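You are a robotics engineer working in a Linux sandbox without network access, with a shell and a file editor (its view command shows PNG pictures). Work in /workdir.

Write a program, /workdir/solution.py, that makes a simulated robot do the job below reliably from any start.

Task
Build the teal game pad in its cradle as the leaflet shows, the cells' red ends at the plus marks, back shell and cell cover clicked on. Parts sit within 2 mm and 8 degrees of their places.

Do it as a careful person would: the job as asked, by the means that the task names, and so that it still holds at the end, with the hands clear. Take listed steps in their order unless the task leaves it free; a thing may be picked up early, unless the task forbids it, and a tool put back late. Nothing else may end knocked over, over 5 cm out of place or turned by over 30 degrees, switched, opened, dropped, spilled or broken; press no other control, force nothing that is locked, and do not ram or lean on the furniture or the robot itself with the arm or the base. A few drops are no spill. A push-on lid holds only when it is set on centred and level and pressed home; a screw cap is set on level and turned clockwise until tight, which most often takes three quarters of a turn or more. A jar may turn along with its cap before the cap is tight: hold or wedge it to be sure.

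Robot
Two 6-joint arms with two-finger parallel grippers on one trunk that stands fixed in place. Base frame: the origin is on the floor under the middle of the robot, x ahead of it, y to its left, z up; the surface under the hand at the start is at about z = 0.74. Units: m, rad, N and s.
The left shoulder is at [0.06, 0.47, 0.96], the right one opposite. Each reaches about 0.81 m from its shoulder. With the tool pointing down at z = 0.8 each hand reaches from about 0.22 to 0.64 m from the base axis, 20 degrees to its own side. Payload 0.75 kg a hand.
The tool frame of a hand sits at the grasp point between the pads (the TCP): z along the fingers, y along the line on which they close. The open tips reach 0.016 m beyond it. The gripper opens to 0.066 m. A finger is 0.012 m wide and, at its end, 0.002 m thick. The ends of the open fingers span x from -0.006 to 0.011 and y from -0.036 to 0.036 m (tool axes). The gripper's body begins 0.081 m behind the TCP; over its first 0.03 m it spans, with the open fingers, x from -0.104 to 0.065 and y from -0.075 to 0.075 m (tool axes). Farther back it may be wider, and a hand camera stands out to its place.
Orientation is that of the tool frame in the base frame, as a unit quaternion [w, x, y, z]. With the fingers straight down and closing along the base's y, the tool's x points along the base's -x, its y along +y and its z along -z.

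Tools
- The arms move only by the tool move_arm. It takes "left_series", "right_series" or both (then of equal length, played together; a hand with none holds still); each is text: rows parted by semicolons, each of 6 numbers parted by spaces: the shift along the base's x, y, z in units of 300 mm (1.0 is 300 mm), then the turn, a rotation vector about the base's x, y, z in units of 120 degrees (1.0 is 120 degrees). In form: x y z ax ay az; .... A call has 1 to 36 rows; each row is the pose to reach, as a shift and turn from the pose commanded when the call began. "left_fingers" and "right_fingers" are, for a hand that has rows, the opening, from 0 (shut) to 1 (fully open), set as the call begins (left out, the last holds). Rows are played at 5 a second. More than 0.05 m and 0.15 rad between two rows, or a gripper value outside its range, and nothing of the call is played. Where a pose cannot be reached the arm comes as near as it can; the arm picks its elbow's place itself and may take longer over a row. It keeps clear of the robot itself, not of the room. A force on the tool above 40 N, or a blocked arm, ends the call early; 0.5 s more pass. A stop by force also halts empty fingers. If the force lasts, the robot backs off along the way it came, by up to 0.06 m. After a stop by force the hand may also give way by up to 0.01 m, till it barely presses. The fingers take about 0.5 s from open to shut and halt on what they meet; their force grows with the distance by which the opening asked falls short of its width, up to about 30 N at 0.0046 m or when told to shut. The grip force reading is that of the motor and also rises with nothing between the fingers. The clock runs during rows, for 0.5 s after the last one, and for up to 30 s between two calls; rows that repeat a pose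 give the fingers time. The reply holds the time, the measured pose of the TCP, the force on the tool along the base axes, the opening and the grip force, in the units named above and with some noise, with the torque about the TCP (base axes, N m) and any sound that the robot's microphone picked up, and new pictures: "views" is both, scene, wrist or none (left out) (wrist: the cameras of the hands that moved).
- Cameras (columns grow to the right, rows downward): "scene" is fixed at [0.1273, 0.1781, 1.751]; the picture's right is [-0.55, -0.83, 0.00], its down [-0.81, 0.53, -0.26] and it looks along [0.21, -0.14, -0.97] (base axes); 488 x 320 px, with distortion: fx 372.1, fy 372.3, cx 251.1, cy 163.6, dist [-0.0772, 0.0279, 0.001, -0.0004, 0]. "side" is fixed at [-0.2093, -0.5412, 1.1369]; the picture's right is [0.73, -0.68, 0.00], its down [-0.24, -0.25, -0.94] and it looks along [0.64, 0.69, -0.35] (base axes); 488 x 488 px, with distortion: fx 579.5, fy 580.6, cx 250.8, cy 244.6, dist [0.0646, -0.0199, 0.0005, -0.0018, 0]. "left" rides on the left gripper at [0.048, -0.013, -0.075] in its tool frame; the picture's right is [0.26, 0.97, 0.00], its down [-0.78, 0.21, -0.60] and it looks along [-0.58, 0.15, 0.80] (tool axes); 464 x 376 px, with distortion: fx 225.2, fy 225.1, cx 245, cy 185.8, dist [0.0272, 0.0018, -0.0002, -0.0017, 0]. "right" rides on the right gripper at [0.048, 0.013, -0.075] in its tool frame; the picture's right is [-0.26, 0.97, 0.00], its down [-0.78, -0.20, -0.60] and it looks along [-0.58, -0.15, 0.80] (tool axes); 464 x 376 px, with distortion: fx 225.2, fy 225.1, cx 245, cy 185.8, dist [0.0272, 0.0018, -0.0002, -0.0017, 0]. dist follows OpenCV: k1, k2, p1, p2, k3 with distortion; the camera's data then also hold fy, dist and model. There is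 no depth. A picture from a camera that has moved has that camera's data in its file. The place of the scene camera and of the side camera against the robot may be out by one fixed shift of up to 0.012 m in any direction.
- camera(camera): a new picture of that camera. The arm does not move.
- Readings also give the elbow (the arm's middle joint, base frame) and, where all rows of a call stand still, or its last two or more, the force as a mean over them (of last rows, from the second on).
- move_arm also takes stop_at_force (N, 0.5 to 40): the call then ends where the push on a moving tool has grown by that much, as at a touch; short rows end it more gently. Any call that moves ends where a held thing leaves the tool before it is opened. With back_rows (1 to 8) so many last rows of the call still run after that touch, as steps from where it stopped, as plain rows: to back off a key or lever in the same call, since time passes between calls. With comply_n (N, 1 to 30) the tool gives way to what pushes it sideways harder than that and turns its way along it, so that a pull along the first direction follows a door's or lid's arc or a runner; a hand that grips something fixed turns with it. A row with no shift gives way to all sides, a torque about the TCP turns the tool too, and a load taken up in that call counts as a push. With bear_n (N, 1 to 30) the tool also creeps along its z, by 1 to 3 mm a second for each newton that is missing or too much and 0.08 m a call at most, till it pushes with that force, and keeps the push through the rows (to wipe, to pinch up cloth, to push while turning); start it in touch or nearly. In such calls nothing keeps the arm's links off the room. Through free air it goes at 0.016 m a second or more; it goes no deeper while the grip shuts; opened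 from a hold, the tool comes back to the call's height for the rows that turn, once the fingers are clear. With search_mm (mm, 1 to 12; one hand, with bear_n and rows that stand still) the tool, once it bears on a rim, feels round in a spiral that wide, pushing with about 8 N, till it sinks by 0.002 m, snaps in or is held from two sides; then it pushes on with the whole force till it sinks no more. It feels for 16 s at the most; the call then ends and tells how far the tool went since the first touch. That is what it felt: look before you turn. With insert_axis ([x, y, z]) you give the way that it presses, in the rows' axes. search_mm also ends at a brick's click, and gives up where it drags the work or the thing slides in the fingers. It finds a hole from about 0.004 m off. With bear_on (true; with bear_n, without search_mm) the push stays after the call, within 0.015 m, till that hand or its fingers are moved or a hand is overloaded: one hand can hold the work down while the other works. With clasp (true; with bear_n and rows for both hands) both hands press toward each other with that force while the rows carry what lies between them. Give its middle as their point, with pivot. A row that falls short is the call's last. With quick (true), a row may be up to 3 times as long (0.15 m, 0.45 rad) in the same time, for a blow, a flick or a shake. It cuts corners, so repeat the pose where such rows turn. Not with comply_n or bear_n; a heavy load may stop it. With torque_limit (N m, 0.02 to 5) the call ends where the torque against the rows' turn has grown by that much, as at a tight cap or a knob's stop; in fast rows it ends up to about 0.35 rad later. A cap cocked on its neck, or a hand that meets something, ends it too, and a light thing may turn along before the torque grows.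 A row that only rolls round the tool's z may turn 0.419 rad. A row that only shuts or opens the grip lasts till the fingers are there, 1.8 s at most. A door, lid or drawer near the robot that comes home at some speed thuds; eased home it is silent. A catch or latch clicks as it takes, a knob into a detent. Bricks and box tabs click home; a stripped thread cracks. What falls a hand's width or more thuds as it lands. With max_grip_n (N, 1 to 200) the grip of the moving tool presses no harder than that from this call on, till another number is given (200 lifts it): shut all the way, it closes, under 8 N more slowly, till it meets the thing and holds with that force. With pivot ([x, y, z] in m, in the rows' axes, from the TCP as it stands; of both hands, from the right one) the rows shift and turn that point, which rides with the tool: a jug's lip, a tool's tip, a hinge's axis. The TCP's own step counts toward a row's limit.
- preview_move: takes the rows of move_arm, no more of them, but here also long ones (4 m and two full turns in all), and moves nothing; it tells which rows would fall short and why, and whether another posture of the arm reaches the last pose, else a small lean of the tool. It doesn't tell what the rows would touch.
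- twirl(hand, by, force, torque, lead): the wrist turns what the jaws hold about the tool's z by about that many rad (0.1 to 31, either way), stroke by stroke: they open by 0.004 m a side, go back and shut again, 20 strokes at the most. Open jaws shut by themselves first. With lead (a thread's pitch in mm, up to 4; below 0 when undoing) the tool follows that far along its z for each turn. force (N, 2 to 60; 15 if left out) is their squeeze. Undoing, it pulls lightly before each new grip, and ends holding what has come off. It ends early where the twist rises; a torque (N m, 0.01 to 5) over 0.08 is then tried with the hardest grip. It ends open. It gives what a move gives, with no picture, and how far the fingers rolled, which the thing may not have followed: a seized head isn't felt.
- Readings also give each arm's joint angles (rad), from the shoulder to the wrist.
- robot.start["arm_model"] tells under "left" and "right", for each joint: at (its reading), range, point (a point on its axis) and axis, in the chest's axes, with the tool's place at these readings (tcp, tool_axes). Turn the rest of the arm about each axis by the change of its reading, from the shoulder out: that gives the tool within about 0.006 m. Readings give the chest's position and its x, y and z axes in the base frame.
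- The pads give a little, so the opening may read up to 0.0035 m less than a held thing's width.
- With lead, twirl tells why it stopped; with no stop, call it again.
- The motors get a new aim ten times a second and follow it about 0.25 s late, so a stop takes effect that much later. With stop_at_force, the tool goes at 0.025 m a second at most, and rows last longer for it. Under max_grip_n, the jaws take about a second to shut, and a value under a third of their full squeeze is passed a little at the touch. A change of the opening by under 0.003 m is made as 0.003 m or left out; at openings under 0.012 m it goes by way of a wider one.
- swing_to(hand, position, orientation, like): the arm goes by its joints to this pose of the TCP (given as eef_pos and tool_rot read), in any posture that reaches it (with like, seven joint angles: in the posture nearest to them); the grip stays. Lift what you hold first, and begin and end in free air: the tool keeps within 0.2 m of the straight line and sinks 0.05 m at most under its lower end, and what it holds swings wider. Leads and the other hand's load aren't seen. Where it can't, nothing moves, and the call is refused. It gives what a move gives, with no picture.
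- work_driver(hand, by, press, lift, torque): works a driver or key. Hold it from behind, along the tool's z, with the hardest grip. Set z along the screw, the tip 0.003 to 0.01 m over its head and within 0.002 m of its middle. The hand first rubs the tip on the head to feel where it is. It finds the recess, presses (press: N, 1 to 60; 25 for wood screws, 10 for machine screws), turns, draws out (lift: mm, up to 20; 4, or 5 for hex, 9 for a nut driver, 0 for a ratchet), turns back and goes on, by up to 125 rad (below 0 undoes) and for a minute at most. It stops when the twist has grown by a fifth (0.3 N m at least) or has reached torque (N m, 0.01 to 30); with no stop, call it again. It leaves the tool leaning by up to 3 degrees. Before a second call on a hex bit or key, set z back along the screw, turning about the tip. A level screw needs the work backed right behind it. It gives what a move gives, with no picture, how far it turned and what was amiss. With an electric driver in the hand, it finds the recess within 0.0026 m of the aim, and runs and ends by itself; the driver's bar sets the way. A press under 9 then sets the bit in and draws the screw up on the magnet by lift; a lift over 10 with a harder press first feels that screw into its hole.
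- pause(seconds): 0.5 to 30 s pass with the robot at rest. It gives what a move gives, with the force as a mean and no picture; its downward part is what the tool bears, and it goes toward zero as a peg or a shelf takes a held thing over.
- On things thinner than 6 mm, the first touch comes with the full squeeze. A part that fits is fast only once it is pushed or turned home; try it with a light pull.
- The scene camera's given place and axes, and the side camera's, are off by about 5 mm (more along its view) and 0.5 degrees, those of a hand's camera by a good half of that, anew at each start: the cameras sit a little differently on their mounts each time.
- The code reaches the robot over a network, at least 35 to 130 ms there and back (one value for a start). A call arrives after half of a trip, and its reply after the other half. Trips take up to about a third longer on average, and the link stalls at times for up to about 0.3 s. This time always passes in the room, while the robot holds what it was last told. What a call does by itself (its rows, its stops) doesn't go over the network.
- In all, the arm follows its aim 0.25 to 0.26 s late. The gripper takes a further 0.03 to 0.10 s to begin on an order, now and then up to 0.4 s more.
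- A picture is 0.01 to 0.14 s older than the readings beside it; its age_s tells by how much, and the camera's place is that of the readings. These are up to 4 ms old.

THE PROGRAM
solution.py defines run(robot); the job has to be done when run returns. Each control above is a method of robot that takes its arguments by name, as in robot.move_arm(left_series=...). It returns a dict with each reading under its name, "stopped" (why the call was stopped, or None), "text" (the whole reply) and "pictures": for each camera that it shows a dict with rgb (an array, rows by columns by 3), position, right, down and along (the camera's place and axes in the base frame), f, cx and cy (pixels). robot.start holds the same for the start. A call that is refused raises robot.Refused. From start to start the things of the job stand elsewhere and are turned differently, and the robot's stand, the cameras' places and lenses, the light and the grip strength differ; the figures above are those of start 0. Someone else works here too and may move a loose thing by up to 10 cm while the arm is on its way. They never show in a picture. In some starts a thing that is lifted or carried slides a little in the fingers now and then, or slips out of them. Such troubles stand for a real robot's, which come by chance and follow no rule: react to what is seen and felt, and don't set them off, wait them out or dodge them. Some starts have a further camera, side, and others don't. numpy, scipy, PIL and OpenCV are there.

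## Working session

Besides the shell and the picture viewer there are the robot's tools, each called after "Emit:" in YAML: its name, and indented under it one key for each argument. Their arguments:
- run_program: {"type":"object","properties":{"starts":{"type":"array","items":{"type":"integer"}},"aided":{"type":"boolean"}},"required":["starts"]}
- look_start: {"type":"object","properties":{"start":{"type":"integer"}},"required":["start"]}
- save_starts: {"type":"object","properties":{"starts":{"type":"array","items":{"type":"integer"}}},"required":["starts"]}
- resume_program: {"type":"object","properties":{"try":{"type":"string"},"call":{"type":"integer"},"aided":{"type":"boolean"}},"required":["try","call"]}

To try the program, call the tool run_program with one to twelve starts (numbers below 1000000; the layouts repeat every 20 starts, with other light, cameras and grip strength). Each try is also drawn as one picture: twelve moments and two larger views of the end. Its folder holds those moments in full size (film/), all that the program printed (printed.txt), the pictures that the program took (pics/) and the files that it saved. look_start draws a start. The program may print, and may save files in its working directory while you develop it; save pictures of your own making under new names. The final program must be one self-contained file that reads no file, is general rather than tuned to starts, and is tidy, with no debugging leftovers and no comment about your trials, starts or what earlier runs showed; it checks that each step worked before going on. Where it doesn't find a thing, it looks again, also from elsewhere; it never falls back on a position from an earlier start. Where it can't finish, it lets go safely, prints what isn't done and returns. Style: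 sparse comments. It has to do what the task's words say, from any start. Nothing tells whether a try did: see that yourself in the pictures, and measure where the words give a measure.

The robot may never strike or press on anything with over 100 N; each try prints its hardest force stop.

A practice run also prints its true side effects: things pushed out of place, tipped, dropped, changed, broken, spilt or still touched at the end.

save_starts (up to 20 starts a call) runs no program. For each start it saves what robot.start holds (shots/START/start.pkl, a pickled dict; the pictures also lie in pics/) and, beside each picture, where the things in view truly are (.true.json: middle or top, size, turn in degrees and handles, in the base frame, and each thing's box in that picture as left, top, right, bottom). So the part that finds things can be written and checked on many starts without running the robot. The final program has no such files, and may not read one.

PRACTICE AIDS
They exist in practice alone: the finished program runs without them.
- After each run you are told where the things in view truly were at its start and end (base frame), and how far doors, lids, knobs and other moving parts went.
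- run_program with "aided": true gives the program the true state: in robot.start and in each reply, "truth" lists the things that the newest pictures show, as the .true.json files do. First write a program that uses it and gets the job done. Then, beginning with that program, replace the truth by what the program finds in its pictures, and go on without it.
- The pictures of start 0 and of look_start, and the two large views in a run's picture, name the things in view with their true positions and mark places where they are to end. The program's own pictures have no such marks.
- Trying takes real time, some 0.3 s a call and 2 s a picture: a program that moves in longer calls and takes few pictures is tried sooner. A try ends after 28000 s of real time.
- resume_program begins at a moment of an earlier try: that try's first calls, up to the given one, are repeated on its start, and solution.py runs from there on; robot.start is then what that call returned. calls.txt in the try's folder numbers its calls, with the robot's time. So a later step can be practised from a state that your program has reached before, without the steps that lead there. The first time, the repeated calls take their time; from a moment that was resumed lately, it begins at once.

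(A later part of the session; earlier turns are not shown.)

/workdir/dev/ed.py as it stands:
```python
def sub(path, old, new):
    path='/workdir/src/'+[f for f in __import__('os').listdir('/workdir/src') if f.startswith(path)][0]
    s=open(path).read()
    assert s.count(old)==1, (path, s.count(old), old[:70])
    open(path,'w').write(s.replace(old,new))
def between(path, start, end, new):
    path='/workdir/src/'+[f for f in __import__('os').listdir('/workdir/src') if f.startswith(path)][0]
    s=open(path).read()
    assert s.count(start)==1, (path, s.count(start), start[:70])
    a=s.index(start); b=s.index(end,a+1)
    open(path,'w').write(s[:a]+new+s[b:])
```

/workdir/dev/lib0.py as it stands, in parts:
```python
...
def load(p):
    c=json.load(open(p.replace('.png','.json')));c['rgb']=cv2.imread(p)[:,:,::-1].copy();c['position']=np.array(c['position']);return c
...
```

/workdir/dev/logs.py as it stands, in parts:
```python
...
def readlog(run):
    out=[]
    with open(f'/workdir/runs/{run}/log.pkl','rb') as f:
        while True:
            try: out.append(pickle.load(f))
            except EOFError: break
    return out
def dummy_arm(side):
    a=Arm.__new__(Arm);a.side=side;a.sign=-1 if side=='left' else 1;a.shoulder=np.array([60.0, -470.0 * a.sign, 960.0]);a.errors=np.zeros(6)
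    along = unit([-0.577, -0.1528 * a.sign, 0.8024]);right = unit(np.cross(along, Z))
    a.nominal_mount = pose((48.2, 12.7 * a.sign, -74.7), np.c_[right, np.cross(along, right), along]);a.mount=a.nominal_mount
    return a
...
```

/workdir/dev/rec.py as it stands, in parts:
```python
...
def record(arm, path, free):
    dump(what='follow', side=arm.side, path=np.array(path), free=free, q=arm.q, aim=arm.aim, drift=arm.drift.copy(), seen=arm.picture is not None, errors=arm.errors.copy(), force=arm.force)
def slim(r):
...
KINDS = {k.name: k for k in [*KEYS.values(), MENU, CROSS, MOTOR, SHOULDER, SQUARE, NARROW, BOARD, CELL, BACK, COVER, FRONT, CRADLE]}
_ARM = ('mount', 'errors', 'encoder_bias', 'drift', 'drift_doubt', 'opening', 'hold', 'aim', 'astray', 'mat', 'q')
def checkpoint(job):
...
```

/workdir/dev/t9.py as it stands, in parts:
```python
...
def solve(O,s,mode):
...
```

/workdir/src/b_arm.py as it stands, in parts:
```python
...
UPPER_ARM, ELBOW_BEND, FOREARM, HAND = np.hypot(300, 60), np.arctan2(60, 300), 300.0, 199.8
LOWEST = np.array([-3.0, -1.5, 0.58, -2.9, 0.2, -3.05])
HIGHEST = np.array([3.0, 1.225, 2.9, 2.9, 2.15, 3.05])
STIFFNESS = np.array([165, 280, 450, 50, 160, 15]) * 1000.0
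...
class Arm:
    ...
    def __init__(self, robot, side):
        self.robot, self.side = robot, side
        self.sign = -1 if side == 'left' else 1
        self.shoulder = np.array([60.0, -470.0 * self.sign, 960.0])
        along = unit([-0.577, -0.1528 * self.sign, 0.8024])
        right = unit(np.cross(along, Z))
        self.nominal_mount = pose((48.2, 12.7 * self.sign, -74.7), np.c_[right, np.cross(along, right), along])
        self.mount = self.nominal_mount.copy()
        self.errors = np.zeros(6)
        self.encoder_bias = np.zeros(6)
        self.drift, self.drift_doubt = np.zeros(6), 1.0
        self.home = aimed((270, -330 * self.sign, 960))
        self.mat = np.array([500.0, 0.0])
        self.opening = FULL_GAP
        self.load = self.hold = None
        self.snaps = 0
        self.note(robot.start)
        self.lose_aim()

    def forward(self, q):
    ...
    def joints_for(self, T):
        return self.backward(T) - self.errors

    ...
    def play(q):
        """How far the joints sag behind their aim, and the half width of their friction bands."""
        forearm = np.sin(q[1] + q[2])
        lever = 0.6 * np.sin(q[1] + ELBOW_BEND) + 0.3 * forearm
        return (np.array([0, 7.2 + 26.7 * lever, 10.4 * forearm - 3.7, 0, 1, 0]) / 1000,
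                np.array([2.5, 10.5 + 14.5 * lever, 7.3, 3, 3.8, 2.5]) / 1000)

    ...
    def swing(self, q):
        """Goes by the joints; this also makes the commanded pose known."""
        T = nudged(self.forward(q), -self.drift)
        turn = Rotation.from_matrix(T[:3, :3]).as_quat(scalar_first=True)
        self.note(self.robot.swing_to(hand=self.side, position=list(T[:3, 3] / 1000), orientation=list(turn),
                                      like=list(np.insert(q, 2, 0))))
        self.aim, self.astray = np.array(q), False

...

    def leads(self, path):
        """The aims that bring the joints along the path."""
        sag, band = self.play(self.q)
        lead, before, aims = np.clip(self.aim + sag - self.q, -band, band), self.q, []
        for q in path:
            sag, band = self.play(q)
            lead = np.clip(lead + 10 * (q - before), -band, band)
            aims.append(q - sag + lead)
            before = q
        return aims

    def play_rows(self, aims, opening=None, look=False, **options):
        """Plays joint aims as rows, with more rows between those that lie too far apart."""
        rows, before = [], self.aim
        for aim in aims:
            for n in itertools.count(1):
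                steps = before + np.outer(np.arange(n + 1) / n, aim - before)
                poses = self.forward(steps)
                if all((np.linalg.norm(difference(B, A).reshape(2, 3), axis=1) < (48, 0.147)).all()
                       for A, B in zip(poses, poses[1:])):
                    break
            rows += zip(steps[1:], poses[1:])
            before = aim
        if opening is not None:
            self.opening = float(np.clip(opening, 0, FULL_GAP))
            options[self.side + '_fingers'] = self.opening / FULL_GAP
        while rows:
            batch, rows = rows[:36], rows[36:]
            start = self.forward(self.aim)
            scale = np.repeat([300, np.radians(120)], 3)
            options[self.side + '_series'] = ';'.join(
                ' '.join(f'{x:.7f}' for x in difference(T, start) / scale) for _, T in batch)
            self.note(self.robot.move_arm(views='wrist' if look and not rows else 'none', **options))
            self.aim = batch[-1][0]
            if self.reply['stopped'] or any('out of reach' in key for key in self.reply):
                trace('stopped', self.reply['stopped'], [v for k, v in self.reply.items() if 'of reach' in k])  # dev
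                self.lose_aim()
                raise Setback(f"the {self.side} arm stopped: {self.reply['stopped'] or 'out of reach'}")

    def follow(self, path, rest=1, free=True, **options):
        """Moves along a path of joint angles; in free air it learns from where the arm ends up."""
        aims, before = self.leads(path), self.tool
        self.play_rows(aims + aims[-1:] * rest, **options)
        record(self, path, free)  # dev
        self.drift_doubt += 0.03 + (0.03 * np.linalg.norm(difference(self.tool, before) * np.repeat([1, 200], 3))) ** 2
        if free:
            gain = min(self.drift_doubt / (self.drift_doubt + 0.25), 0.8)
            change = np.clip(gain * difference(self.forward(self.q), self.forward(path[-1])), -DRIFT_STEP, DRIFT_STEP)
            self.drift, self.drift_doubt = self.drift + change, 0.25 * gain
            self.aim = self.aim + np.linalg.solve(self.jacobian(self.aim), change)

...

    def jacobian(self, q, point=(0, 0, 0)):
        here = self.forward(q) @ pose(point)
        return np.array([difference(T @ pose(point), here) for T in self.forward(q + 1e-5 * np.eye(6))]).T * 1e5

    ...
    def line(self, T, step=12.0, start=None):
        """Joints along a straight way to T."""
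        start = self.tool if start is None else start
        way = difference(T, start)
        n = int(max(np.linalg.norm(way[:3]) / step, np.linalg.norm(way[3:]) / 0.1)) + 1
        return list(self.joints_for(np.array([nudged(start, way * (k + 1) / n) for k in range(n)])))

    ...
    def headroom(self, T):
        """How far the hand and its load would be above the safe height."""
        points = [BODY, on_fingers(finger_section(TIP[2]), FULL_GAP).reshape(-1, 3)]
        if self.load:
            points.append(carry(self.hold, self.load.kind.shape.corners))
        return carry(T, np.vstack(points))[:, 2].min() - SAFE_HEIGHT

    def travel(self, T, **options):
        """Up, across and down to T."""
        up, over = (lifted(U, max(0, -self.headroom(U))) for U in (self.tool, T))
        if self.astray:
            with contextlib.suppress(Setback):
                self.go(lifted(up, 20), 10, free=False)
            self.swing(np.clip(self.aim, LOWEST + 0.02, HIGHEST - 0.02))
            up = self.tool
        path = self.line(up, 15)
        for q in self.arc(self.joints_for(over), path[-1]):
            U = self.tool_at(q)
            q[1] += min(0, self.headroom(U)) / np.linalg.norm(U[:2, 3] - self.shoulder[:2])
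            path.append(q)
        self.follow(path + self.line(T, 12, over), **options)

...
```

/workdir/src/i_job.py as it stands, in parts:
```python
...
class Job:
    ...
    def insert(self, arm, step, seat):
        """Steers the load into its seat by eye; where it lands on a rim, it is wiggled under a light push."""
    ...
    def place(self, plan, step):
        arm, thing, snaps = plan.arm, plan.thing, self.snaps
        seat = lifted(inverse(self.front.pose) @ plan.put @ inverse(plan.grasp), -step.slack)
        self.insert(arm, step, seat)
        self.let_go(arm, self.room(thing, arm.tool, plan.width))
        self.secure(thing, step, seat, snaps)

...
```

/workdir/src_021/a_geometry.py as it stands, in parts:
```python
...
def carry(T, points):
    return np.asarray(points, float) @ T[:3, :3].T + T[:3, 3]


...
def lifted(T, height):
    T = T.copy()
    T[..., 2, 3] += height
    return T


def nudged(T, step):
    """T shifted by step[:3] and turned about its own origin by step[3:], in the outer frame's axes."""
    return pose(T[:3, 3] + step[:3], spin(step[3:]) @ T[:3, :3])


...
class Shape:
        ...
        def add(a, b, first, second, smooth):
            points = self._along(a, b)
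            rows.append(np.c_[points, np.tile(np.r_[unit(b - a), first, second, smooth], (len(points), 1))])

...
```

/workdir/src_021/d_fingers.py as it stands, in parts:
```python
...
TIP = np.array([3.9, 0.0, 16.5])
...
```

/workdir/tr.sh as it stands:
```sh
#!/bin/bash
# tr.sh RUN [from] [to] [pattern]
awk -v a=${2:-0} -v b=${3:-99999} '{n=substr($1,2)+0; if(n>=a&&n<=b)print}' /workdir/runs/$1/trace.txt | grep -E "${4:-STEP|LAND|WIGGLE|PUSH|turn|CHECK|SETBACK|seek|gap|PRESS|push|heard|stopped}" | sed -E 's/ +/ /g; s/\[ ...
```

```bash
cd /workdir && W=260 ./tr.sh 022_start50 427 470 "." | grep -v " see " | head -40; cat > dev/t64.py <<'E'
exec(open('/workdir/dev/logs.py').read())
L=readlog('022_start50')
for j in L[0]['reply']['arm_model']['left']['joints'] if 'joints' in L[0]['reply']['arm_model']['left'] else [L[0]['reply']['arm_model']['left']]: print(j)
for l in L:
    if l['what']=='follow' and l['call']>430: print(l['call'],l['path'][-1].round(3),l['q'].round(3),l['aim'].round(3),l['drift'][:3],l['errors'].round(3))
    if l['what']=='call' and l['call']>433: print(l['call'],l['name'],l['reply']['left_joint angles'],l['reply']['left_eef_pos'])
E
python dev/t64.py | cut -c1-230; cat dev/t58.py
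```

```text
[427] STEP shoulder key left 19.8 seat lean 42.0 42.11 [361.3 -40.85 747.1] width 31.7 True at [0. 6.44 9.96]
[433] gap 30.8 31.7 32.9 miss [0.95 1.17 -0.08 -0.18 -0.13 0.03]
[434] held 0.64 108 [0.64 0.06 0.38 -0.17 5.03 0.27]
[435] held 0.68 108 [-0.84 0.02 -0.45 -0.02 0.45 0.]
[435] base 0.64 227 [1.48 -0.18 -0.02 -0.03 0.11 -0.28]
[435] ERR shoulder key [-3.18 -0.15 29.44 0.42 -0.27 -0.] [-3.79 1.23 1.2]
[436] held 0.67 108 [-0.05 -0.08 -0.01 -0.06 0.04 0.08]
[436] base 0.66 275 [0.43 0.36 -0.11 -0.01 0.01 0.]
[436] ERR shoulder key [1.68 -1.05 25.23 -0.52 -0.49 0.28] [-3.26 -0.2 2.2]
[437] held 0.67 106 [0.04 -0. 0.03 -0.04 0.1 0.09]
[437] base 0.63 199 [-0.28 -0.55 0.08 -0.01 -0.02 0.03]
[437] ERR shoulder key [-1.6 -0.11 10.73 0.15 -0.13 -0.46] [-6.83 1.24 2.8]
[438] held 0.68 109 [-0.02 0. 0. -0.02 0.03 -0.02]
[438] base 0.59 244 [-0.02 0.32 0.27 0.01 0.01 -0.02]
[438] ERR shoulder key [1.11 -0.36 20.71 -0.53 -0.33 0.] [-13.6 1.85 2.8]
[439] {'left hand out of reach, approached as far as the arm can': 'row 13 (row 13: joint 2 at its end (1 is at the shoulder); short by 0.003 m and 0.0 rad)'}
[439] stopped None ['row 13 (row 13: joint 2 at its end (1 is at the shoulder); short by 0.003 m and 0.0 rad)']
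[439] SETBACK the left arm stopped: out of reach
[443] {'left hand out of reach, approached as far as the arm can': 'row 1 (row 1: joint 2 at its end (1 is at the shoulder); short by 0.02 m and 0.035 rad)'}
[443] stopped None ['row 1 (row 1: joint 2 at its end (1 is at the shoulder); short by 0.02 m and 0.035 rad)']
[443] SETBACK the left arm stopped: out of reach
[445] SETBACK it found no way there; nothing moved
[447] SETBACK it found no way there; nothing moved
{'at': [0.93183, 0.41836, 0.0, 1.15872, -0.00052, 1.579, 0.92974], 'range': [[-3.05433, 3.05433], [-1.81514, 1.22173], [0.0, 0.0], [0.03491, 3.10669], [-3.05433, 3.05433], [-1.8326, 2.19911], [-3.05433, 3.05433]], 'point': [[0.06,
431 [ 1.27  0.98  1.17 -0.89  0.92 -1.33] [ 1.27  0.97  1.18 -0.89  0.92 -1.33] [ 1.27  0.97  1.17 -0.89  0.92 -1.33] [ 1.23 -1.28 -0.32] [-0.    0.   -0.    0.    0.03 -0.04]
432 [ 1.27  1.    1.15 -0.89  0.93 -1.32] [ 1.27  0.99  1.16 -0.89  0.92 -1.32] [ 1.27  0.99  1.14 -0.89  0.93 -1.32] [ 1.23 -0.48 -0.94] [-0.    0.   -0.    0.    0.03 -0.04]
434 move_arm [1.274, 0.96, 0.0, 1.159, -0.874, 0.955, -1.346] [0.349, -0.0481, 0.7775]
434 [ 1.27  0.96  1.16 -0.87  0.95 -1.35] [ 1.27  0.96  1.16 -0.88  0.95 -1.34] [ 1.27  0.91  1.16 -0.87  0.95 -1.35] [ 1.23 -0.48 -0.94] [-0.    0.   -0.    0.    0.03 -0.04]
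435 move_arm [0.913, 1.185, 0.0, 0.565, -0.585, 1.019, -1.986] [0.5458, -0.0051, 0.8061]
435 [ 0.91  1.18  0.56 -0.59  1.02 -1.98] [ 0.91  1.18  0.57 -0.58  1.02 -1.99] [ 0.91  1.18  0.56 -0.59  1.02 -1.98] [ 1.32  0.5  -1.37] [-0.    0.   -0.    0.    0.03 -0.04]
436 move_arm [0.911, 1.222, 0.0, 0.504, -0.576, 1.026, -1.986] [0.5493, -0.009, 0.802]
436 [ 0.91  1.22  0.52 -0.57  1.02 -1.99] [ 0.91  1.22  0.51 -0.58  1.03 -1.99] [ 0.91  1.21  0.51 -0.57  1.02 -2.  ] [ 1.24  1.83 -3.74] [-0.    0.   -0.    0.    0.03 -0.04]
437 move_arm [0.909, 1.225, 0.0, 0.545, -0.581, 0.997, -1.979] [0.5472, -0.0061, 0.7874]
437 [ 0.91  1.23  0.51 -0.57  1.02 -1.99] [ 0.91  1.23  0.54 -0.58  1.   -1.98] [ 0.9   1.22  0.51 -0.57  1.01 -1.99] [ 1.79  0.94 -0.76] [-0.    0.   -0.    0.    0.03 -0.04]
438 move_arm [0.909, 1.222, 0.0, 0.517, -0.572, 1.016, -1.986] [0.5491, -0.0081, 0.7975]
438 [ 0.91  1.24  0.5  -0.57  1.02 -1.99] [ 0.91  1.22  0.52 -0.57  1.02 -1.99] [ 0.91  1.24  0.49 -0.57  1.02 -1.99] [ 0.94  1.08 -3.56] [-0.    0.   -0.    0.    0.03 -0.04]
439 move_arm [0.909, 1.225, 0.0, 0.541, -0.586, 0.991, -1.963] [0.5491, -0.007, 0.789]
440 move_arm [0.908, 1.225, 0.0, 0.552, -0.586, 0.984, -1.963] [0.5483, -0.0065, 0.7855]
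441 move_arm [0.909, 1.141, 0.0, 0.562, -0.553, 1.061, -2.025] [0.5453, -0.0031, 0.8306]
441 [ 0.91  1.14  0.53 -0.55  1.08 -2.03] [ 0.91  1.14  0.56 -0.55  1.06 -2.03] [ 0.91  1.08  0.51 -0.55  1.08 -2.04] [ 1.27  0.69 -0.56] [-0.    0.   -0.    0.    0.03 -0.04]
442 swing_to [0.878, 1.197, 0.0, 0.281, -0.372, 1.307, -2.217] [0.5407, 0.001, 0.8681]
443 move_arm [0.876, 1.194, 0.0, 0.269, -0.36, 1.316, -2.222] [0.5403, -0.0001, 0.8729]
444 move_arm [0.876, 1.194, 0.0, 0.269, -0.358, 1.316, -2.222] [0.5405, 0.0, 0.8733]
445 move_arm [0.873, 1.166, 0.0, 0.356, -0.347, 1.307, -2.225] [0.5342, 0.0064, 0.8594]
445 [ 0.87  1.19  0.2  -0.35  1.38 -2.25] [ 0.87  1.17  0.36 -0.35  1.31 -2.23] [ 0.87  1.14  0.19 -0.35  1.38 -2.25] [ 1.27  0.69 -0.56] [-0.    0.   -0.    0.    0.03 -0.04]
446 move_arm [0.873, 1.166, 0.0, 0.358, -0.347, 1.306, -2.225] [0.5343, 0.0066, 0.8597]
447 move_arm [0.873, 1.196, 0.0, 0.332, -0.332, 1.349, -2.246] [0.5282, 0.0112, 0.8458]
447 [ 0.87  1.21  0.2  -0.34  1.41 -2.27] [ 0.87  1.2   0.33 -0.33  1.35 -2.25] [ 0.87  1.16  0.19 -0.34  1.41 -2.27] [ 1.27  0.69 -0.56] [-0.    0.   -0.    0.    0.03 -0.04]
448 move_arm [0.873, 1.183, 0.0, 0.33, -0.332, 1.351, -2.248] [0.5292, 0.0106, 0.8534]
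449 move_arm [0.871, 1.19, 0.0, 0.298, -0.318, 1.396, -2.274] [0.5251, 0.0123, 0.8574]
449 [ 0.87  1.21  0.2  -0.33  1.44 -2.28] [ 0.87  1.19  0.3  -0.32  1.4  -2.28] [ 0.87  1.16  0.19 -0.33  1.45 -2.28] [ 1.27  0.69 -0.56] [-0.    0.   -0.    0.    0.03 -0.04]
450 move_arm [0.871, 1.19, 0.0, 0.288, -0.318, 1.403, -2.274] [0.5256, 0.0124, 0.8605]
451 move_arm [0.871, 1.175, 0.0, 0.347, -0.307, 1.401, -2.281] [0.5194, 0.0175, 0.8492]
451 [ 0.87  1.2   0.2  -0.32  1.48 -2.3 ] [ 0.87  1.18  0.35 -0.31  1.4  -2.28] [ 0.87  1.15  0.19 -0.31  1.48 -2.3 ] [ 1.27  0.69 -0.56] [-0.    0.   -0.    0.    0.03 -0.04]
452 move_arm [0.871, 1.175, 0.0, 0.347, -0.307, 1.401, -2.281] [0.5192, 0.0174, 0.8498]
453 move_arm [0.869, 1.19, 0.0, 0.311, -0.293, 1.449, -2.307] [0.5152, 0.0203, 0.8487]
453 [ 0.87  1.21  0.2  -0.3   1.5  -2.31] [ 0.87  1.19  0.31 -0.29  1.45 -2.31] [ 0.87  1.16  0.19 -0.3   1.5  -2.32] [ 1.27  0.69 -0.56] [-0.    0.   -0.    0.    0.03 -0.04]
454 move_arm [0.867, 1.19, 0.0, 0.302, -0.293, 1.452, -2.309] [0.5161, 0.0201, 0.8519]
454 [ 0.61 -0.29  2.22 -0.06  1.2   0.58] [ 0.61 -0.3   2.23 -0.06  1.19  0.58] [ 0.6  -0.32  2.22 -0.06  1.19  0.58] [1.3  0.21 0.55] [-0.02 -0.   -0.    0.06  0.02  0.01]
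exec(open('/workdir/dev/t57.py').read().replace("__main__","x"))
import json
A=arms_of('021_start313');arms=list(A.values())
for a in arms: a.errors=np.zeros(6)
C=[(0,np.array(c,float)) for c in ((535,45),(540,40),(545,45))]
for s,c in C:
    F=turned(Z,-90,(*c,SHELL_FLOOR));things=[Thing(FRONT,F),Thing(CRADLE,F)];o=[]
    for a in arms: a.mat=c+(0,-8)
    for step in STEPS:
        goal=lifted(F@step.seat,step.slack);R=Relief(things,goal[:3,3]);k=step.kind
        cs=[(k.grasps[2]+1.5*cheapest(*grasp_costs(a,k,goal@k.symmetries,R,RELEASE_STROKE))[0]).min() for a in arms]
        o.append(f"{min(cs):.0f}");things.append(Thing(k,F@step.seat))
    print(s,c.round(),' '.join(o))
```

```bash
cd /workdir && ls shots | tr '\n' ' '; python - <<'E'
import json,glob,numpy as np
for s in range(20):
    out={}
    for f in glob.glob(f'/workdir/shots/{s}/pics/*.true.json')+glob.glob(f'/workdir/shots/{s}/*.true.json'):
        d=json.load(open(f))
        for t in (d if isinstance(d,list) else d.get('things',d)):
            n=t['name'] if isinstance(t,dict) else t
            if 'front' in n or 'cradle' in n: out[n]=t if isinstance(t,dict) else d[t]
    print(s,{k:{a:b for a,b in v.items() if a in('middle','turn','top','fixed')} for k,v in out.items()})
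E
```

```text
0 1 10 11 12 13 14 15 16 17 18 19 2 3 4 5 6 7 8 9 0 {}
1 {}
2 {}
3 {}
4 {}
5 {}
6 {}
7 {}
8 {}
9 {}
10 {}
11 {}
12 {}
13 {}
14 {}
15 {}
16 {}
17 {}
18 {}
19 {}
```

```bash
cd /workdir && find shots/10 -type f | head; f=$(find shots/10 -name "*scene*.true.json" | head -1); head -c 900 $f
```

```text
shots/10/start.pkl
shots/10/pics/000_scene.png
shots/10/pics/000_left.json
shots/10/pics/000_left.png
shots/10/pics/000_side.true.json
shots/10/pics/000_scene.json
shots/10/pics/000_scene.true.json
shots/10/pics/000_right.true.json
shots/10/pics/000_right.png
shots/10/pics/000_left.true.json
{"time_s": 0.0, "things": [{"name": "orange round key", "centre": [0.597, -0.234, 0.747], "size": [0.015, 0.015, 0.015], "yaw": 0.0, "tilt": 0, "foot_top_z": [0.74, 0.755], "box": [340, 148, 346, 154]}, {"name": "purple round key", "centre": [0.565, -0.097, 0.747], "size": [0.015, 0.015, 0.015], "yaw": 70.0, "tilt": 0, "foot_top_z": [0.74, 0.755], "box": [286, 159, 292, 166]}, {"name": "white round key", "centre": [0.448, -0.162, 0.747], "size": [0.015, 0.015, 0.015], "yaw": -110.0, "tilt": 0, "foot_top_z": [0.74, 0.755], "box": [312, 207, 318, 214]}, {"name": "pink round key", "centre": [0.428, -0.302, 0.747], "size": [0.015, 0.015, 0.015], "yaw": -114.0, "tilt": 0, "foot_top_z": [0.74, 0.755], "box": [370, 218, 377, 224]}, {"name": "cross key", "centre": [0.49, -0.22, 0.749], "size": [0.034, 0.034, 0.019], "yaw": 105.0, "tilt": 0, "foot_top_z": [0.74, 0.759], "box": [332, 187, 345, 201
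```

```bash
cd /workdir && python - <<'E'
import json,glob,numpy as np
def margin(sh,tip,ax):
    w=tip-216.3*ax-sh; h=np.hypot(w[0],w[1]); e=305.94*np.array([np.sin(1.419),np.cos(1.419)])
    return 300-np.hypot(h-e[0],w[2]-e[1])
for s in range(20):
    out={}
    for f in glob.glob(f'/workdir/shots/{s}/pics/*.true.json'):
        for t in json.load(open(f))['things']:
            if 'front' in t['name'] or 'cradle' in t['name']: out[t['name']]=(t['centre'],t['yaw'])
    if not out: print(s,'none'); continue
    c=np.array(list(out.values())[0][0])*1000
    r=[]
    for dy in (46,-46):
        tip=np.array([c[0]+36,c[1]+dy,764])
        best=[]
        for psi in (0,12):
          m=max((margin(np.array([60,470*g,960]),tip,np.array([np.sin(t)*np.cos(np.radians(psi)),-g*np.sin(t)*np.sin(np.radians(psi)),-np.cos(t)])),np.degrees(t)) for g in(1,-1) for t in np.radians([30,36,42,48]))
          best.append(f'{m[0]:.0f}')
        r.append('/'.join(best))
    print(s,out,r)
E
```

```text
0 none
1 none
2 none
3 none
4 none
5 none
6 none
7 none
8 none
9 none
10 none
11 none
12 none
13 none
14 none
15 none
16 none
17 none
18 none
19 none
```

```bash
cd /workdir && python - <<'E'
import json,glob,numpy as np
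def margin(sh,tip,ax):
    w=tip-216.3*ax-sh; h=np.hypot(w[0],w[1]); e=305.94*np.array([np.sin(1.419),np.cos(1.419)])
    return 300-np.hypot(h-e[0],w[2]-e[1])
names=set()
for s in range(20):
    out={}
    for f in glob.glob(f'/workdir/shots/{s}/pics/*.true.json'):
        for t in json.load(open(f))['things']:
            names.add(t['name'])
            if t['size'][0]>0.17 and 'back' not in t['name']: out[t['name']]=(t['centre'],t['yaw'])
    print(s,out)
print(names)
E
grep -h "calib2" runs/02*/trace.txt | cut -c1-50
```

```text
0 {}
1 {}
2 {}
3 {}
4 {}
5 {}
6 {}
7 {}
8 {}
9 {}
10 {}
11 {}
12 {}
13 {}
14 {}
15 {}
16 {}
17 {}
18 {}
19 {}
{'square contact pad', 'purple round key', 'rumble motor', 'cross key', 'pad cell', 'white round key', 'circuit board', 'narrow contact pad', 'pink round key', 'orange round key', 'shoulder key', 'menu key'}
[49] calib2 [476.3  -11.75 755.51] -90.95 [array([
[52] calib2 [474.35  -5.56 755.38] -90.16 [array([
[49] calib2 [470.     3.77 755.47] -89.08 [array([
[48] calib2 [428.96  98.62 755.54] -89.44 [array([
[49] calib2 [474.    46.07 755.25] -89.71 [array([
[46] calib2 [479.94 -48.94 755.31] -89.3 [array([ 
[49] calib2 [474.02  49.2  755.45] -89.61 [array([
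[49] calib2 [475.64 -12.41 755.5 ] -91.06 [array([
[52] calib2 [526.59  42.54 755.49] -90.43 [array([
[46] calib2 [479.89 -48.69 755.36] -89.33 [array([
[48] calib2 [476.14 -10.02 755.61] -90.79 [array([
[49] calib2 [474.01  -6.35 755.23] -90.14 [array([
[49] calib2 [470.74   3.37 755.73] -89.12 [array([
[49] calib2 [432.11 -56.96 755.45] -90.34 [array([
[49] calib2 [428.88  98.08 755.49] -89.4 [array([-
[49] calib2 [523.44  47.47 755.53] -89.83 [array([
[49] calib2 [526.25  43.7  755.33] -90.32 [array([
[49] calib2 [529.81  42.72 755.79] -90.47 [array([
```

```bash
cd /workdir && cat > dev/t64.py <<'E'
exec(open('/workdir/dev/logs.py').read())
np.set_printoptions(precision=3)
L=readlog('022_start50');a=dummy_arm('left')
for l in L:
    if l['what']=='call' and 439<=l['call']<=446:
        print(l['call'],l['name'],{k:(v if not isinstance(v,str) else (v.count(';')+1,v.split(';')[-1])) for k,v in l['args'].items()},l['reply']['left_eef_pos'],l['reply']['left_tool_rot'],l['reply'].get('left_joint angles'))
E
python dev/t64.py | sed 's/np.float64//g' | cut -c1-560
```

```text
439 move_arm {'views': (1, 'wrist'), 'left_series': (15, '0.0015834 -0.0023349 -0.0191703 0.0002516 -0.0020847 -0.0010464')} [0.5491, -0.007, 0.789] [0.023, 0.946, 0.018, 0.322] [0.909, 1.225, 0.0, 0.541, -0.586, 0.991, -1.963]
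440 move_arm {'views': (1, 'none'), 'left_series': (6, '0.0000000 0.0000000 0.0000000 0.0000000 0.0000000 0.0000000')} [0.5483, -0.0065, 0.7855] [0.023, 0.947, 0.016, 0.321] [0.908, 1.225, 0.0, 0.552, -0.586, 0.984, -1.963]
441 move_arm {'views': (1, 'none'), 'left_series': (7, '-0.0016043 0.0007140 0.2456174 -0.0085486 -0.0065288 -0.0011157')} [0.5453, -0.0031, 0.8306] [0.015, 0.949, 0.013, 0.315] [0.909, 1.141, 0.0, 0.562, -0.553, 1.061, -2.025]
442 swing_to {'hand': (1, 'left'), 'position': [(0.5427020364281514), (0.0002936147162696133), (0.8533167970568627)], 'orientation': [(0.01664974849408528), (0.9694073349111566), (0.006443553074232839), (0.24480744580039226)], 'like': [(0.9067624643628692), (1.0850032010313482), (0.0), (0.6), (-0.549580231875704), (1.0808391609301853), (-2.0359474638431654)]} [0.5407, 0.001, 0.8681] [0.023, 0.967, 0.007, 0.252] [0.878, 1.197, 0.0, 0.281, -0.372, 1.307, -2.217]
443 move_arm {'views': (1, 'none'), 'left_series': (36, '-0.3833206 0.3005422 0.0054686 -0.3297915 0.3152247 1.3742977')} [0.5403, -0.0001, 0.8729] [0.028, 0.968, 0.009, 0.249] [0.876, 1.194, 0.0, 0.269, -0.36, 1.316, -2.222]
444 move_arm {'views': (1, 'none'), 'left_series': (6, '0.0000000 0.0000000 0.0000000 0.0000000 0.0000000 0.0000000')} [0.5405, 0.0, 0.8733] [0.028, 0.968, 0.009, 0.25] [0.876, 1.194, 0.0, 0.269, -0.358, 1.316, -2.222]
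445 move_arm {'views': (1, 'none'), 'left_series': (4, '-0.0073399 0.0050281 0.1235027 -0.0106393 -0.0067155 -0.0007297')} [0.5342, 0.0064, 0.8594] [0.012, 0.973, 0.003, 0.229] [0.873, 1.166, 0.0, 0.356, -0.347, 1.307, -2.225]
446 move_arm {'views': (1, 'none'), 'left_series': (6, '0.0000000 0.0000000 0.0000000 0.0000000 0.0000000 0.0000000')} [0.5343, 0.0066, 0.8597] [0.012, 0.973, 0.003, 0.229] [0.873, 1.166, 0.0, 0.358, -0.347, 1.306, -2.225]
```

```bash
cd /workdir && cat > dev/t64.py <<'E'
exec(open('/workdir/dev/logs.py').read())
np.set_printoptions(precision=2)
a=dummy_arm('left')
T=a.forward(np.array([0.9068,1.085,0.6,-0.5496,1.0808,-2.0359]));print(T[:3,3],Rotation.from_matrix(T[:3,:3]).as_quat(scalar_first=True))
for run in ('022_start50','022_start48','022_start47'):
  L=readlog(run)
  for side in ('left','right'):
    F=[l for l in L if l['what']=='follow' and l['side']==side]
    for l in F[::len(F)//7]: print(run,side,l['call'],l['drift']*[1,1,1,57,57,57])
E
python dev/t64.py
```

```text
[543.96   0.96 852.76] [0.01 0.95 0.01 0.32]
022_start50 left 10 [0. 0. 0. 0. 0. 0.]
022_start50 left 73 [ 1.71 -0.64  1.16  0.15 -1.86  0.31]
022_start50 left 122 [ 1.49 -0.4   0.52  1.28 -3.66  0.81]
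022_start50 left 179 [ 0.87 -0.04 -0.14  1.36 -3.88  0.68]
022_start50 left 238 [ 1.94  0.15 -0.51  0.48 -5.61  0.89]
022_start50 left 330 [ 1.48  0.73 -0.91  0.76 -5.89  1.17]
022_start50 left 392 [ 1.56  0.42 -1.06  0.93 -7.26  1.11]
022_start50 left 447 [ 1.27  0.69 -0.56  0.19 -8.33  1.03]
022_start50 right 3 [0. 0. 0. 0. 0. 0.]
022_start50 right 50 [ 0.99 -1.16  0.05  0.47 -0.1   0.21]
022_start50 right 104 [ 1.23 -0.8   0.29  0.74 -0.98 -0.  ]
022_start50 right 185 [ 0.6  -0.83  0.1   0.91 -1.46  0.06]
022_start50 right 253 [ 0.47 -0.73 -1.55  1.18 -2.22  0.37]
022_start50 right 303 [ 0.88 -0.48  0.01  2.3  -2.81  0.34]
022_start50 right 355 [ 0.83 -0.26 -0.23  2.26 -2.64  0.34]
022_start50 right 424 [ 0.5  -0.3  -0.03  1.5  -2.38 -0.23]
022_start48 left 10 [0. 0. 0. 0. 0. 0.]
022_start48 left 40 [-0.02  0.8  -1.18 -0.02  0.91 -0.41]
022_start48 left 426 [-1.71  1.63 -0.86  0.05 -0.89  0.18]
022_start48 left 453 [-0.58  1.89 -2.89 -0.35 -0.95 -0.02]
022_start48 left 475 [ 0.85  0.42 -0.43 -2.21 -2.41 -0.14]
022_start48 left 496 [ 0.45  0.97 -1.61 -2.3  -2.33 -0.06]
022_start48 left 549 [-0.33  0.5   0.11 -1.98 -2.17  0.03]
022_start48 left 603 [-0.09 -0.29 -0.23 -2.43 -3.02 -0.22]
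022_start48 right 3 [0. 0. 0. 0. 0. 0.]
022_start48 right 84 [ 0.32  0.88 -0.13 -0.33 -0.87 -0.14]
022_start48 right 149 [ 2.15 -0.69 -0.68 -0.61 -2.19 -0.63]
022_start48 right 215 [ 0.67 -0.36 -2.83 -0.31 -1.62 -0.3 ]
022_start48 right 287 [-0.66 -0.26 -3.91 -0.62  0.01  0.21]
022_start48 right 367 [ 1.03  0.52 -1.45 -0.67  0.03  0.19]
022_start48 right 444 [ 0.29  0.83 -0.9  -1.36 -1.67  0.1 ]
022_start48 right 585 [ 1.93  0.44 -0.94 -1.5  -2.8  -0.23]
022_start47 left 10 [0. 0. 0. 0. 0. 0.]
022_start47 left 66 [-0.99 -0.29 -1.4  -0.63 -0.32 -0.64]
022_start47 left 161 [-0.54  0.1  -0.46 -1.92 -1.02 -0.41]
022_start47 left 236 [-0.45 -1.1   0.33 -3.89 -1.99 -0.29]
022_start47 left 331 [-1.59 -0.19 -2.06 -3.47 -2.42 -0.1 ]
022_start47 left 419 [-2.36  0.64 -3.09 -4.36 -2.72 -0.06]
022_start47 left 459 [ 0.33 -1.04  0.1  -5.33 -3.97  0.16]
022_start47 right 3 [0. 0. 0. 0. 0. 0.]
022_start47 right 74 [ 0.08  1.35 -0.69 -0.11 -1.82 -0.31]
022_start47 right 129 [ 0.93  0.93 -1.06 -0.67 -1.62 -0.29]
022_start47 right 187 [ 0.25  1.01 -2.06 -0.74 -3.31 -0.66]
022_start47 right 259 [ 1.5   1.58  1.53 -0.1  -4.93 -0.57]
022_start47 right 291 [ 2.39  2.25  0.95 -0.09 -5.75 -0.16]
022_start47 right 354 [ 0.91  2.64 -0.7   0.07 -6.16 -0.6 ]
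022_start47 right 446 [ 1.22  2.09  1.08 -0.   -7.19 -0.48]
```

```bash
cd /workdir && W=120 ./tr.sh 022_start50 374 440 "base|LAND|WIGG|CHECK" | awk 'NR%1==0' | head -44; ls runs/022_start50 runs/022_start50/film | head -30
```

```text
[374] base 0.73 495 [-0.08 0.01 -0.53 -0.18 -0.05 0.21]
[374] CHECK motor 0.68 [-0.08 -0.36 -0.66 -0.32 1.47 0.04] [0.8, 0.78, 0.7, 0.74, 0.74]
[393] base 0.58 385 [0.45 1.42 1.04 0.05 0.12 -0.5]
[394] base 0.64 307 [-0.28 -0.62 -0.15 0.05 0.04 0.02]
[395] base 0.6 317 [-0.17 -0.36 -0.16 -0.02 -0.02 0.08]
[396] base 0.59 289 [-0.04 -0.02 -0.3 -0. -0. 0.09]
[397] base 0.61 286 [0. -0.32 -0.25 -0.03 -0.01 0.07]
[397] LAND shoulder key [-0.34 -0.06 9.51 -0.07 -0.2 -0.12] [5.52 0.18 -1.7]
[398] base 0.61 280 [-0.1 -0.13 -0.34 -0.05 0. -0.32]
[398] WIGGLE shoulder key [1.11 -0.24 8.74 -0.2 -0.66 0.39] [-0.44 0.42 1.2]
[399] base 0.61 284 [0.41 0.94 0.24 0.05 0.05 0.43]
[399] WIGGLE shoulder key [3.1 -1.13 8.48 -0.49 -0.96 -0.34] [-6.18 -0.31 5.4]
[400] base 0.67 309 [-0.08 0.31 0.45 -0.04 -0.02 -0.07]
[401] base 0.64 309 [-0.09 0.23 -0.21 0.01 0. 0.06]
[402] base 0.63 308 [0.14 -0.11 -0.11 -0.02 -0.01 -0.01]
[403] base 0.58 295 [-0.06 0.07 -0.02 -0. -0.01 0.08]
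[404] base 0.6 284 [0.03 -0.16 -0.2 -0.01 -0.02 0.03]
[404] LAND shoulder key [-0.5 -0.23 8.64 0.02 -0.05 -0.14] [-1.22 0.45 6.1]
[405] base 0.59 276 [0.29 -0.16 -0.22 -0.04 -0.02 -0.16]
[405] LAND shoulder key [0.14 -1. 5.24 -0.08 0.01 0.08] [-11.74 -0.27 3.1]
[406] base 0.6 268 [-0.1 -0.32 0.07 0.05 0.06 -0.02]
[406] LAND shoulder key [-0.11 -0.65 2.7 -0.11 -0.52 0.09] [-0.12 -2.48 9.]
[409] base 0.64 464 [-0.18 -1.05 0.19 -0.17 -0.08 0.]
[410] base 0.66 431 [0.04 -0.21 0.23 0.2 0.03 0.04]
[411] base 0.7 406 [-0.83 0.21 -0.25 0.05 -0.04 0.13]
[411] CHECK shoulder key 0.63 [0.16 0.65 -0.06 0.61 0.12 -0.] [0.67, 0.66, 0.81]
[435] base 0.64 227 [1.48 -0.18 -0.02 -0.03 0.11 -0.28]
[436] base 0.66 275 [0.43 0.36 -0.11 -0.01 0.01 0.]
[437] base 0.63 199 [-0.28 -0.55 0.08 -0.01 -0.02 0.03]
[438] base 0.59 244 [-0.02 0.32 0.27 0.01 0.01 -0.02]
runs/022_start50:
calls.txt
film
film.png
log.pkl
pics
printed.txt
solution.py
states
trace.txt

runs/022_start50/film:
00_0s.png
01_42s.png
02_87s.png
03_129s.png
04_219s.png
05_313s.png
06_387s.png
07_543s.png
08_753s.png
09_930s.png
10_1090s.png
11_1235s.png
```

```bash
cd /workdir && rm -rf src_022 && cp -r src src_022
python - <<'E'
import sys; sys.path.insert(0,'dev')
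from ed import *
sub('b','LOWEST = np.array([-3.0, -1.5, 0.58, -2.9, 0.2, -3.05])\nHIGHEST = np.array([3.0, 1.225, 2.9, 2.9, 2.15, 3.05])',
 'LOWEST = np.array([-3.0, -1.5, 0.42, -2.9, 0.2, -3.05])\nHIGHEST = np.array([3.0, 1.21, 2.9, 2.9, 2.15, 3.05])')
sub('b','self.drift, self.drift_doubt = np.zeros(6), 1.0','self.drift_doubt = 1.0')
sub('b','np.array([2.5, 10.5 + 14.5 * lever, 7.3, 3, 3.8, 2.5])','np.array([2.5, 10 + 14.5 * lever, 5.8, 2.5, 2.9, 2.5])')
sub('b','T = nudged(self.forward(q), -self.drift)','T = self.forward(q)')
sub('b','self.aim, self.astray = np.array(q), False','self.aim, self.astray, self.drift_doubt = np.array(q), False, 1.0')
sub('b','''    def leads(self, path):''','''    def bounded(self, q):
        """Keeps the shoulder off its stop; the tool tilts a little so that its tips stay in place."""
        if q[1] > HIGHEST[1]:
            tip, q, others = carry(self.forward(q), TIP), np.r_[q[0], HIGHEST[1], q[2:]], [0, 2, 4]
            for _ in range(3):
                q[others] += np.clip(np.linalg.solve(self.jacobian(q, TIP)[:3, others], tip - carry(self.forward(q), TIP)), -0.1, 0.1)
        return q

    def leads(self, path):''')
sub('b','''        for aim in aims:
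            for n in''','''        for aim in map(self.bounded, aims):
            for n in''')
sub('b','''        aims, before = self.leads(path), self.tool
''','''        path = [self.bounded(q) for q in path]
        aims, before = self.leads(path), self.tool
''')
sub('b','self.drift, self.drift_doubt = self.drift + change, 0.25 * gain','self.drift_doubt = 0.25 * gain')
sub('b','''    def jacobian(self''','''    def relax(self):
        """Takes the push off without moving: the aim goes into the joints' friction bands."""
        sag, band = self.play(self.q)
        self.play_rows([self.q - sag + np.clip(self.aim + sag - self.q, -0.3 * band, 0.3 * band)] * 2)

    def jacobian(self''')
between('b','        up, over = (lifted(U','        path = self.line(up, 15)','''        if self.astray:
            self.astray = False
            with contextlib.suppress(Setback):
                self.travel(self.home)
            self.astray = True
            self.swing(self.joints_for(self.home))
        up, over = (lifted(U, max(0, -self.headroom(U))) for U in (self.tool, T))
''')
E
sed -i "s/drift=arm.drift.copy(), //; s/'drift', 'drift_doubt'/'drift_doubt'/" dev/rec.py; grep -n "drift" src/*.py dev/rec.py
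```

```text
src/b_arm.py:41:        self.drift_doubt = 1.0
src/b_arm.py:114:        self.aim, self.astray, self.drift_doubt = np.array(q), False, 1.0
src/b_arm.py:172:        self.drift_doubt += 0.03 + (0.03 * np.linalg.norm(difference(self.tool, before) * np.repeat([1, 200], 3))) ** 2
src/b_arm.py:174:            gain = min(self.drift_doubt / (self.drift_doubt + 0.25), 0.8)
src/b_arm.py:176:            self.drift_doubt = 0.25 * gain
dev/rec.py:34:_ARM = ('mount', 'errors', 'encoder_bias', 'drift_doubt', 'opening', 'hold', 'aim', 'astray', 'mat', 'q')
```

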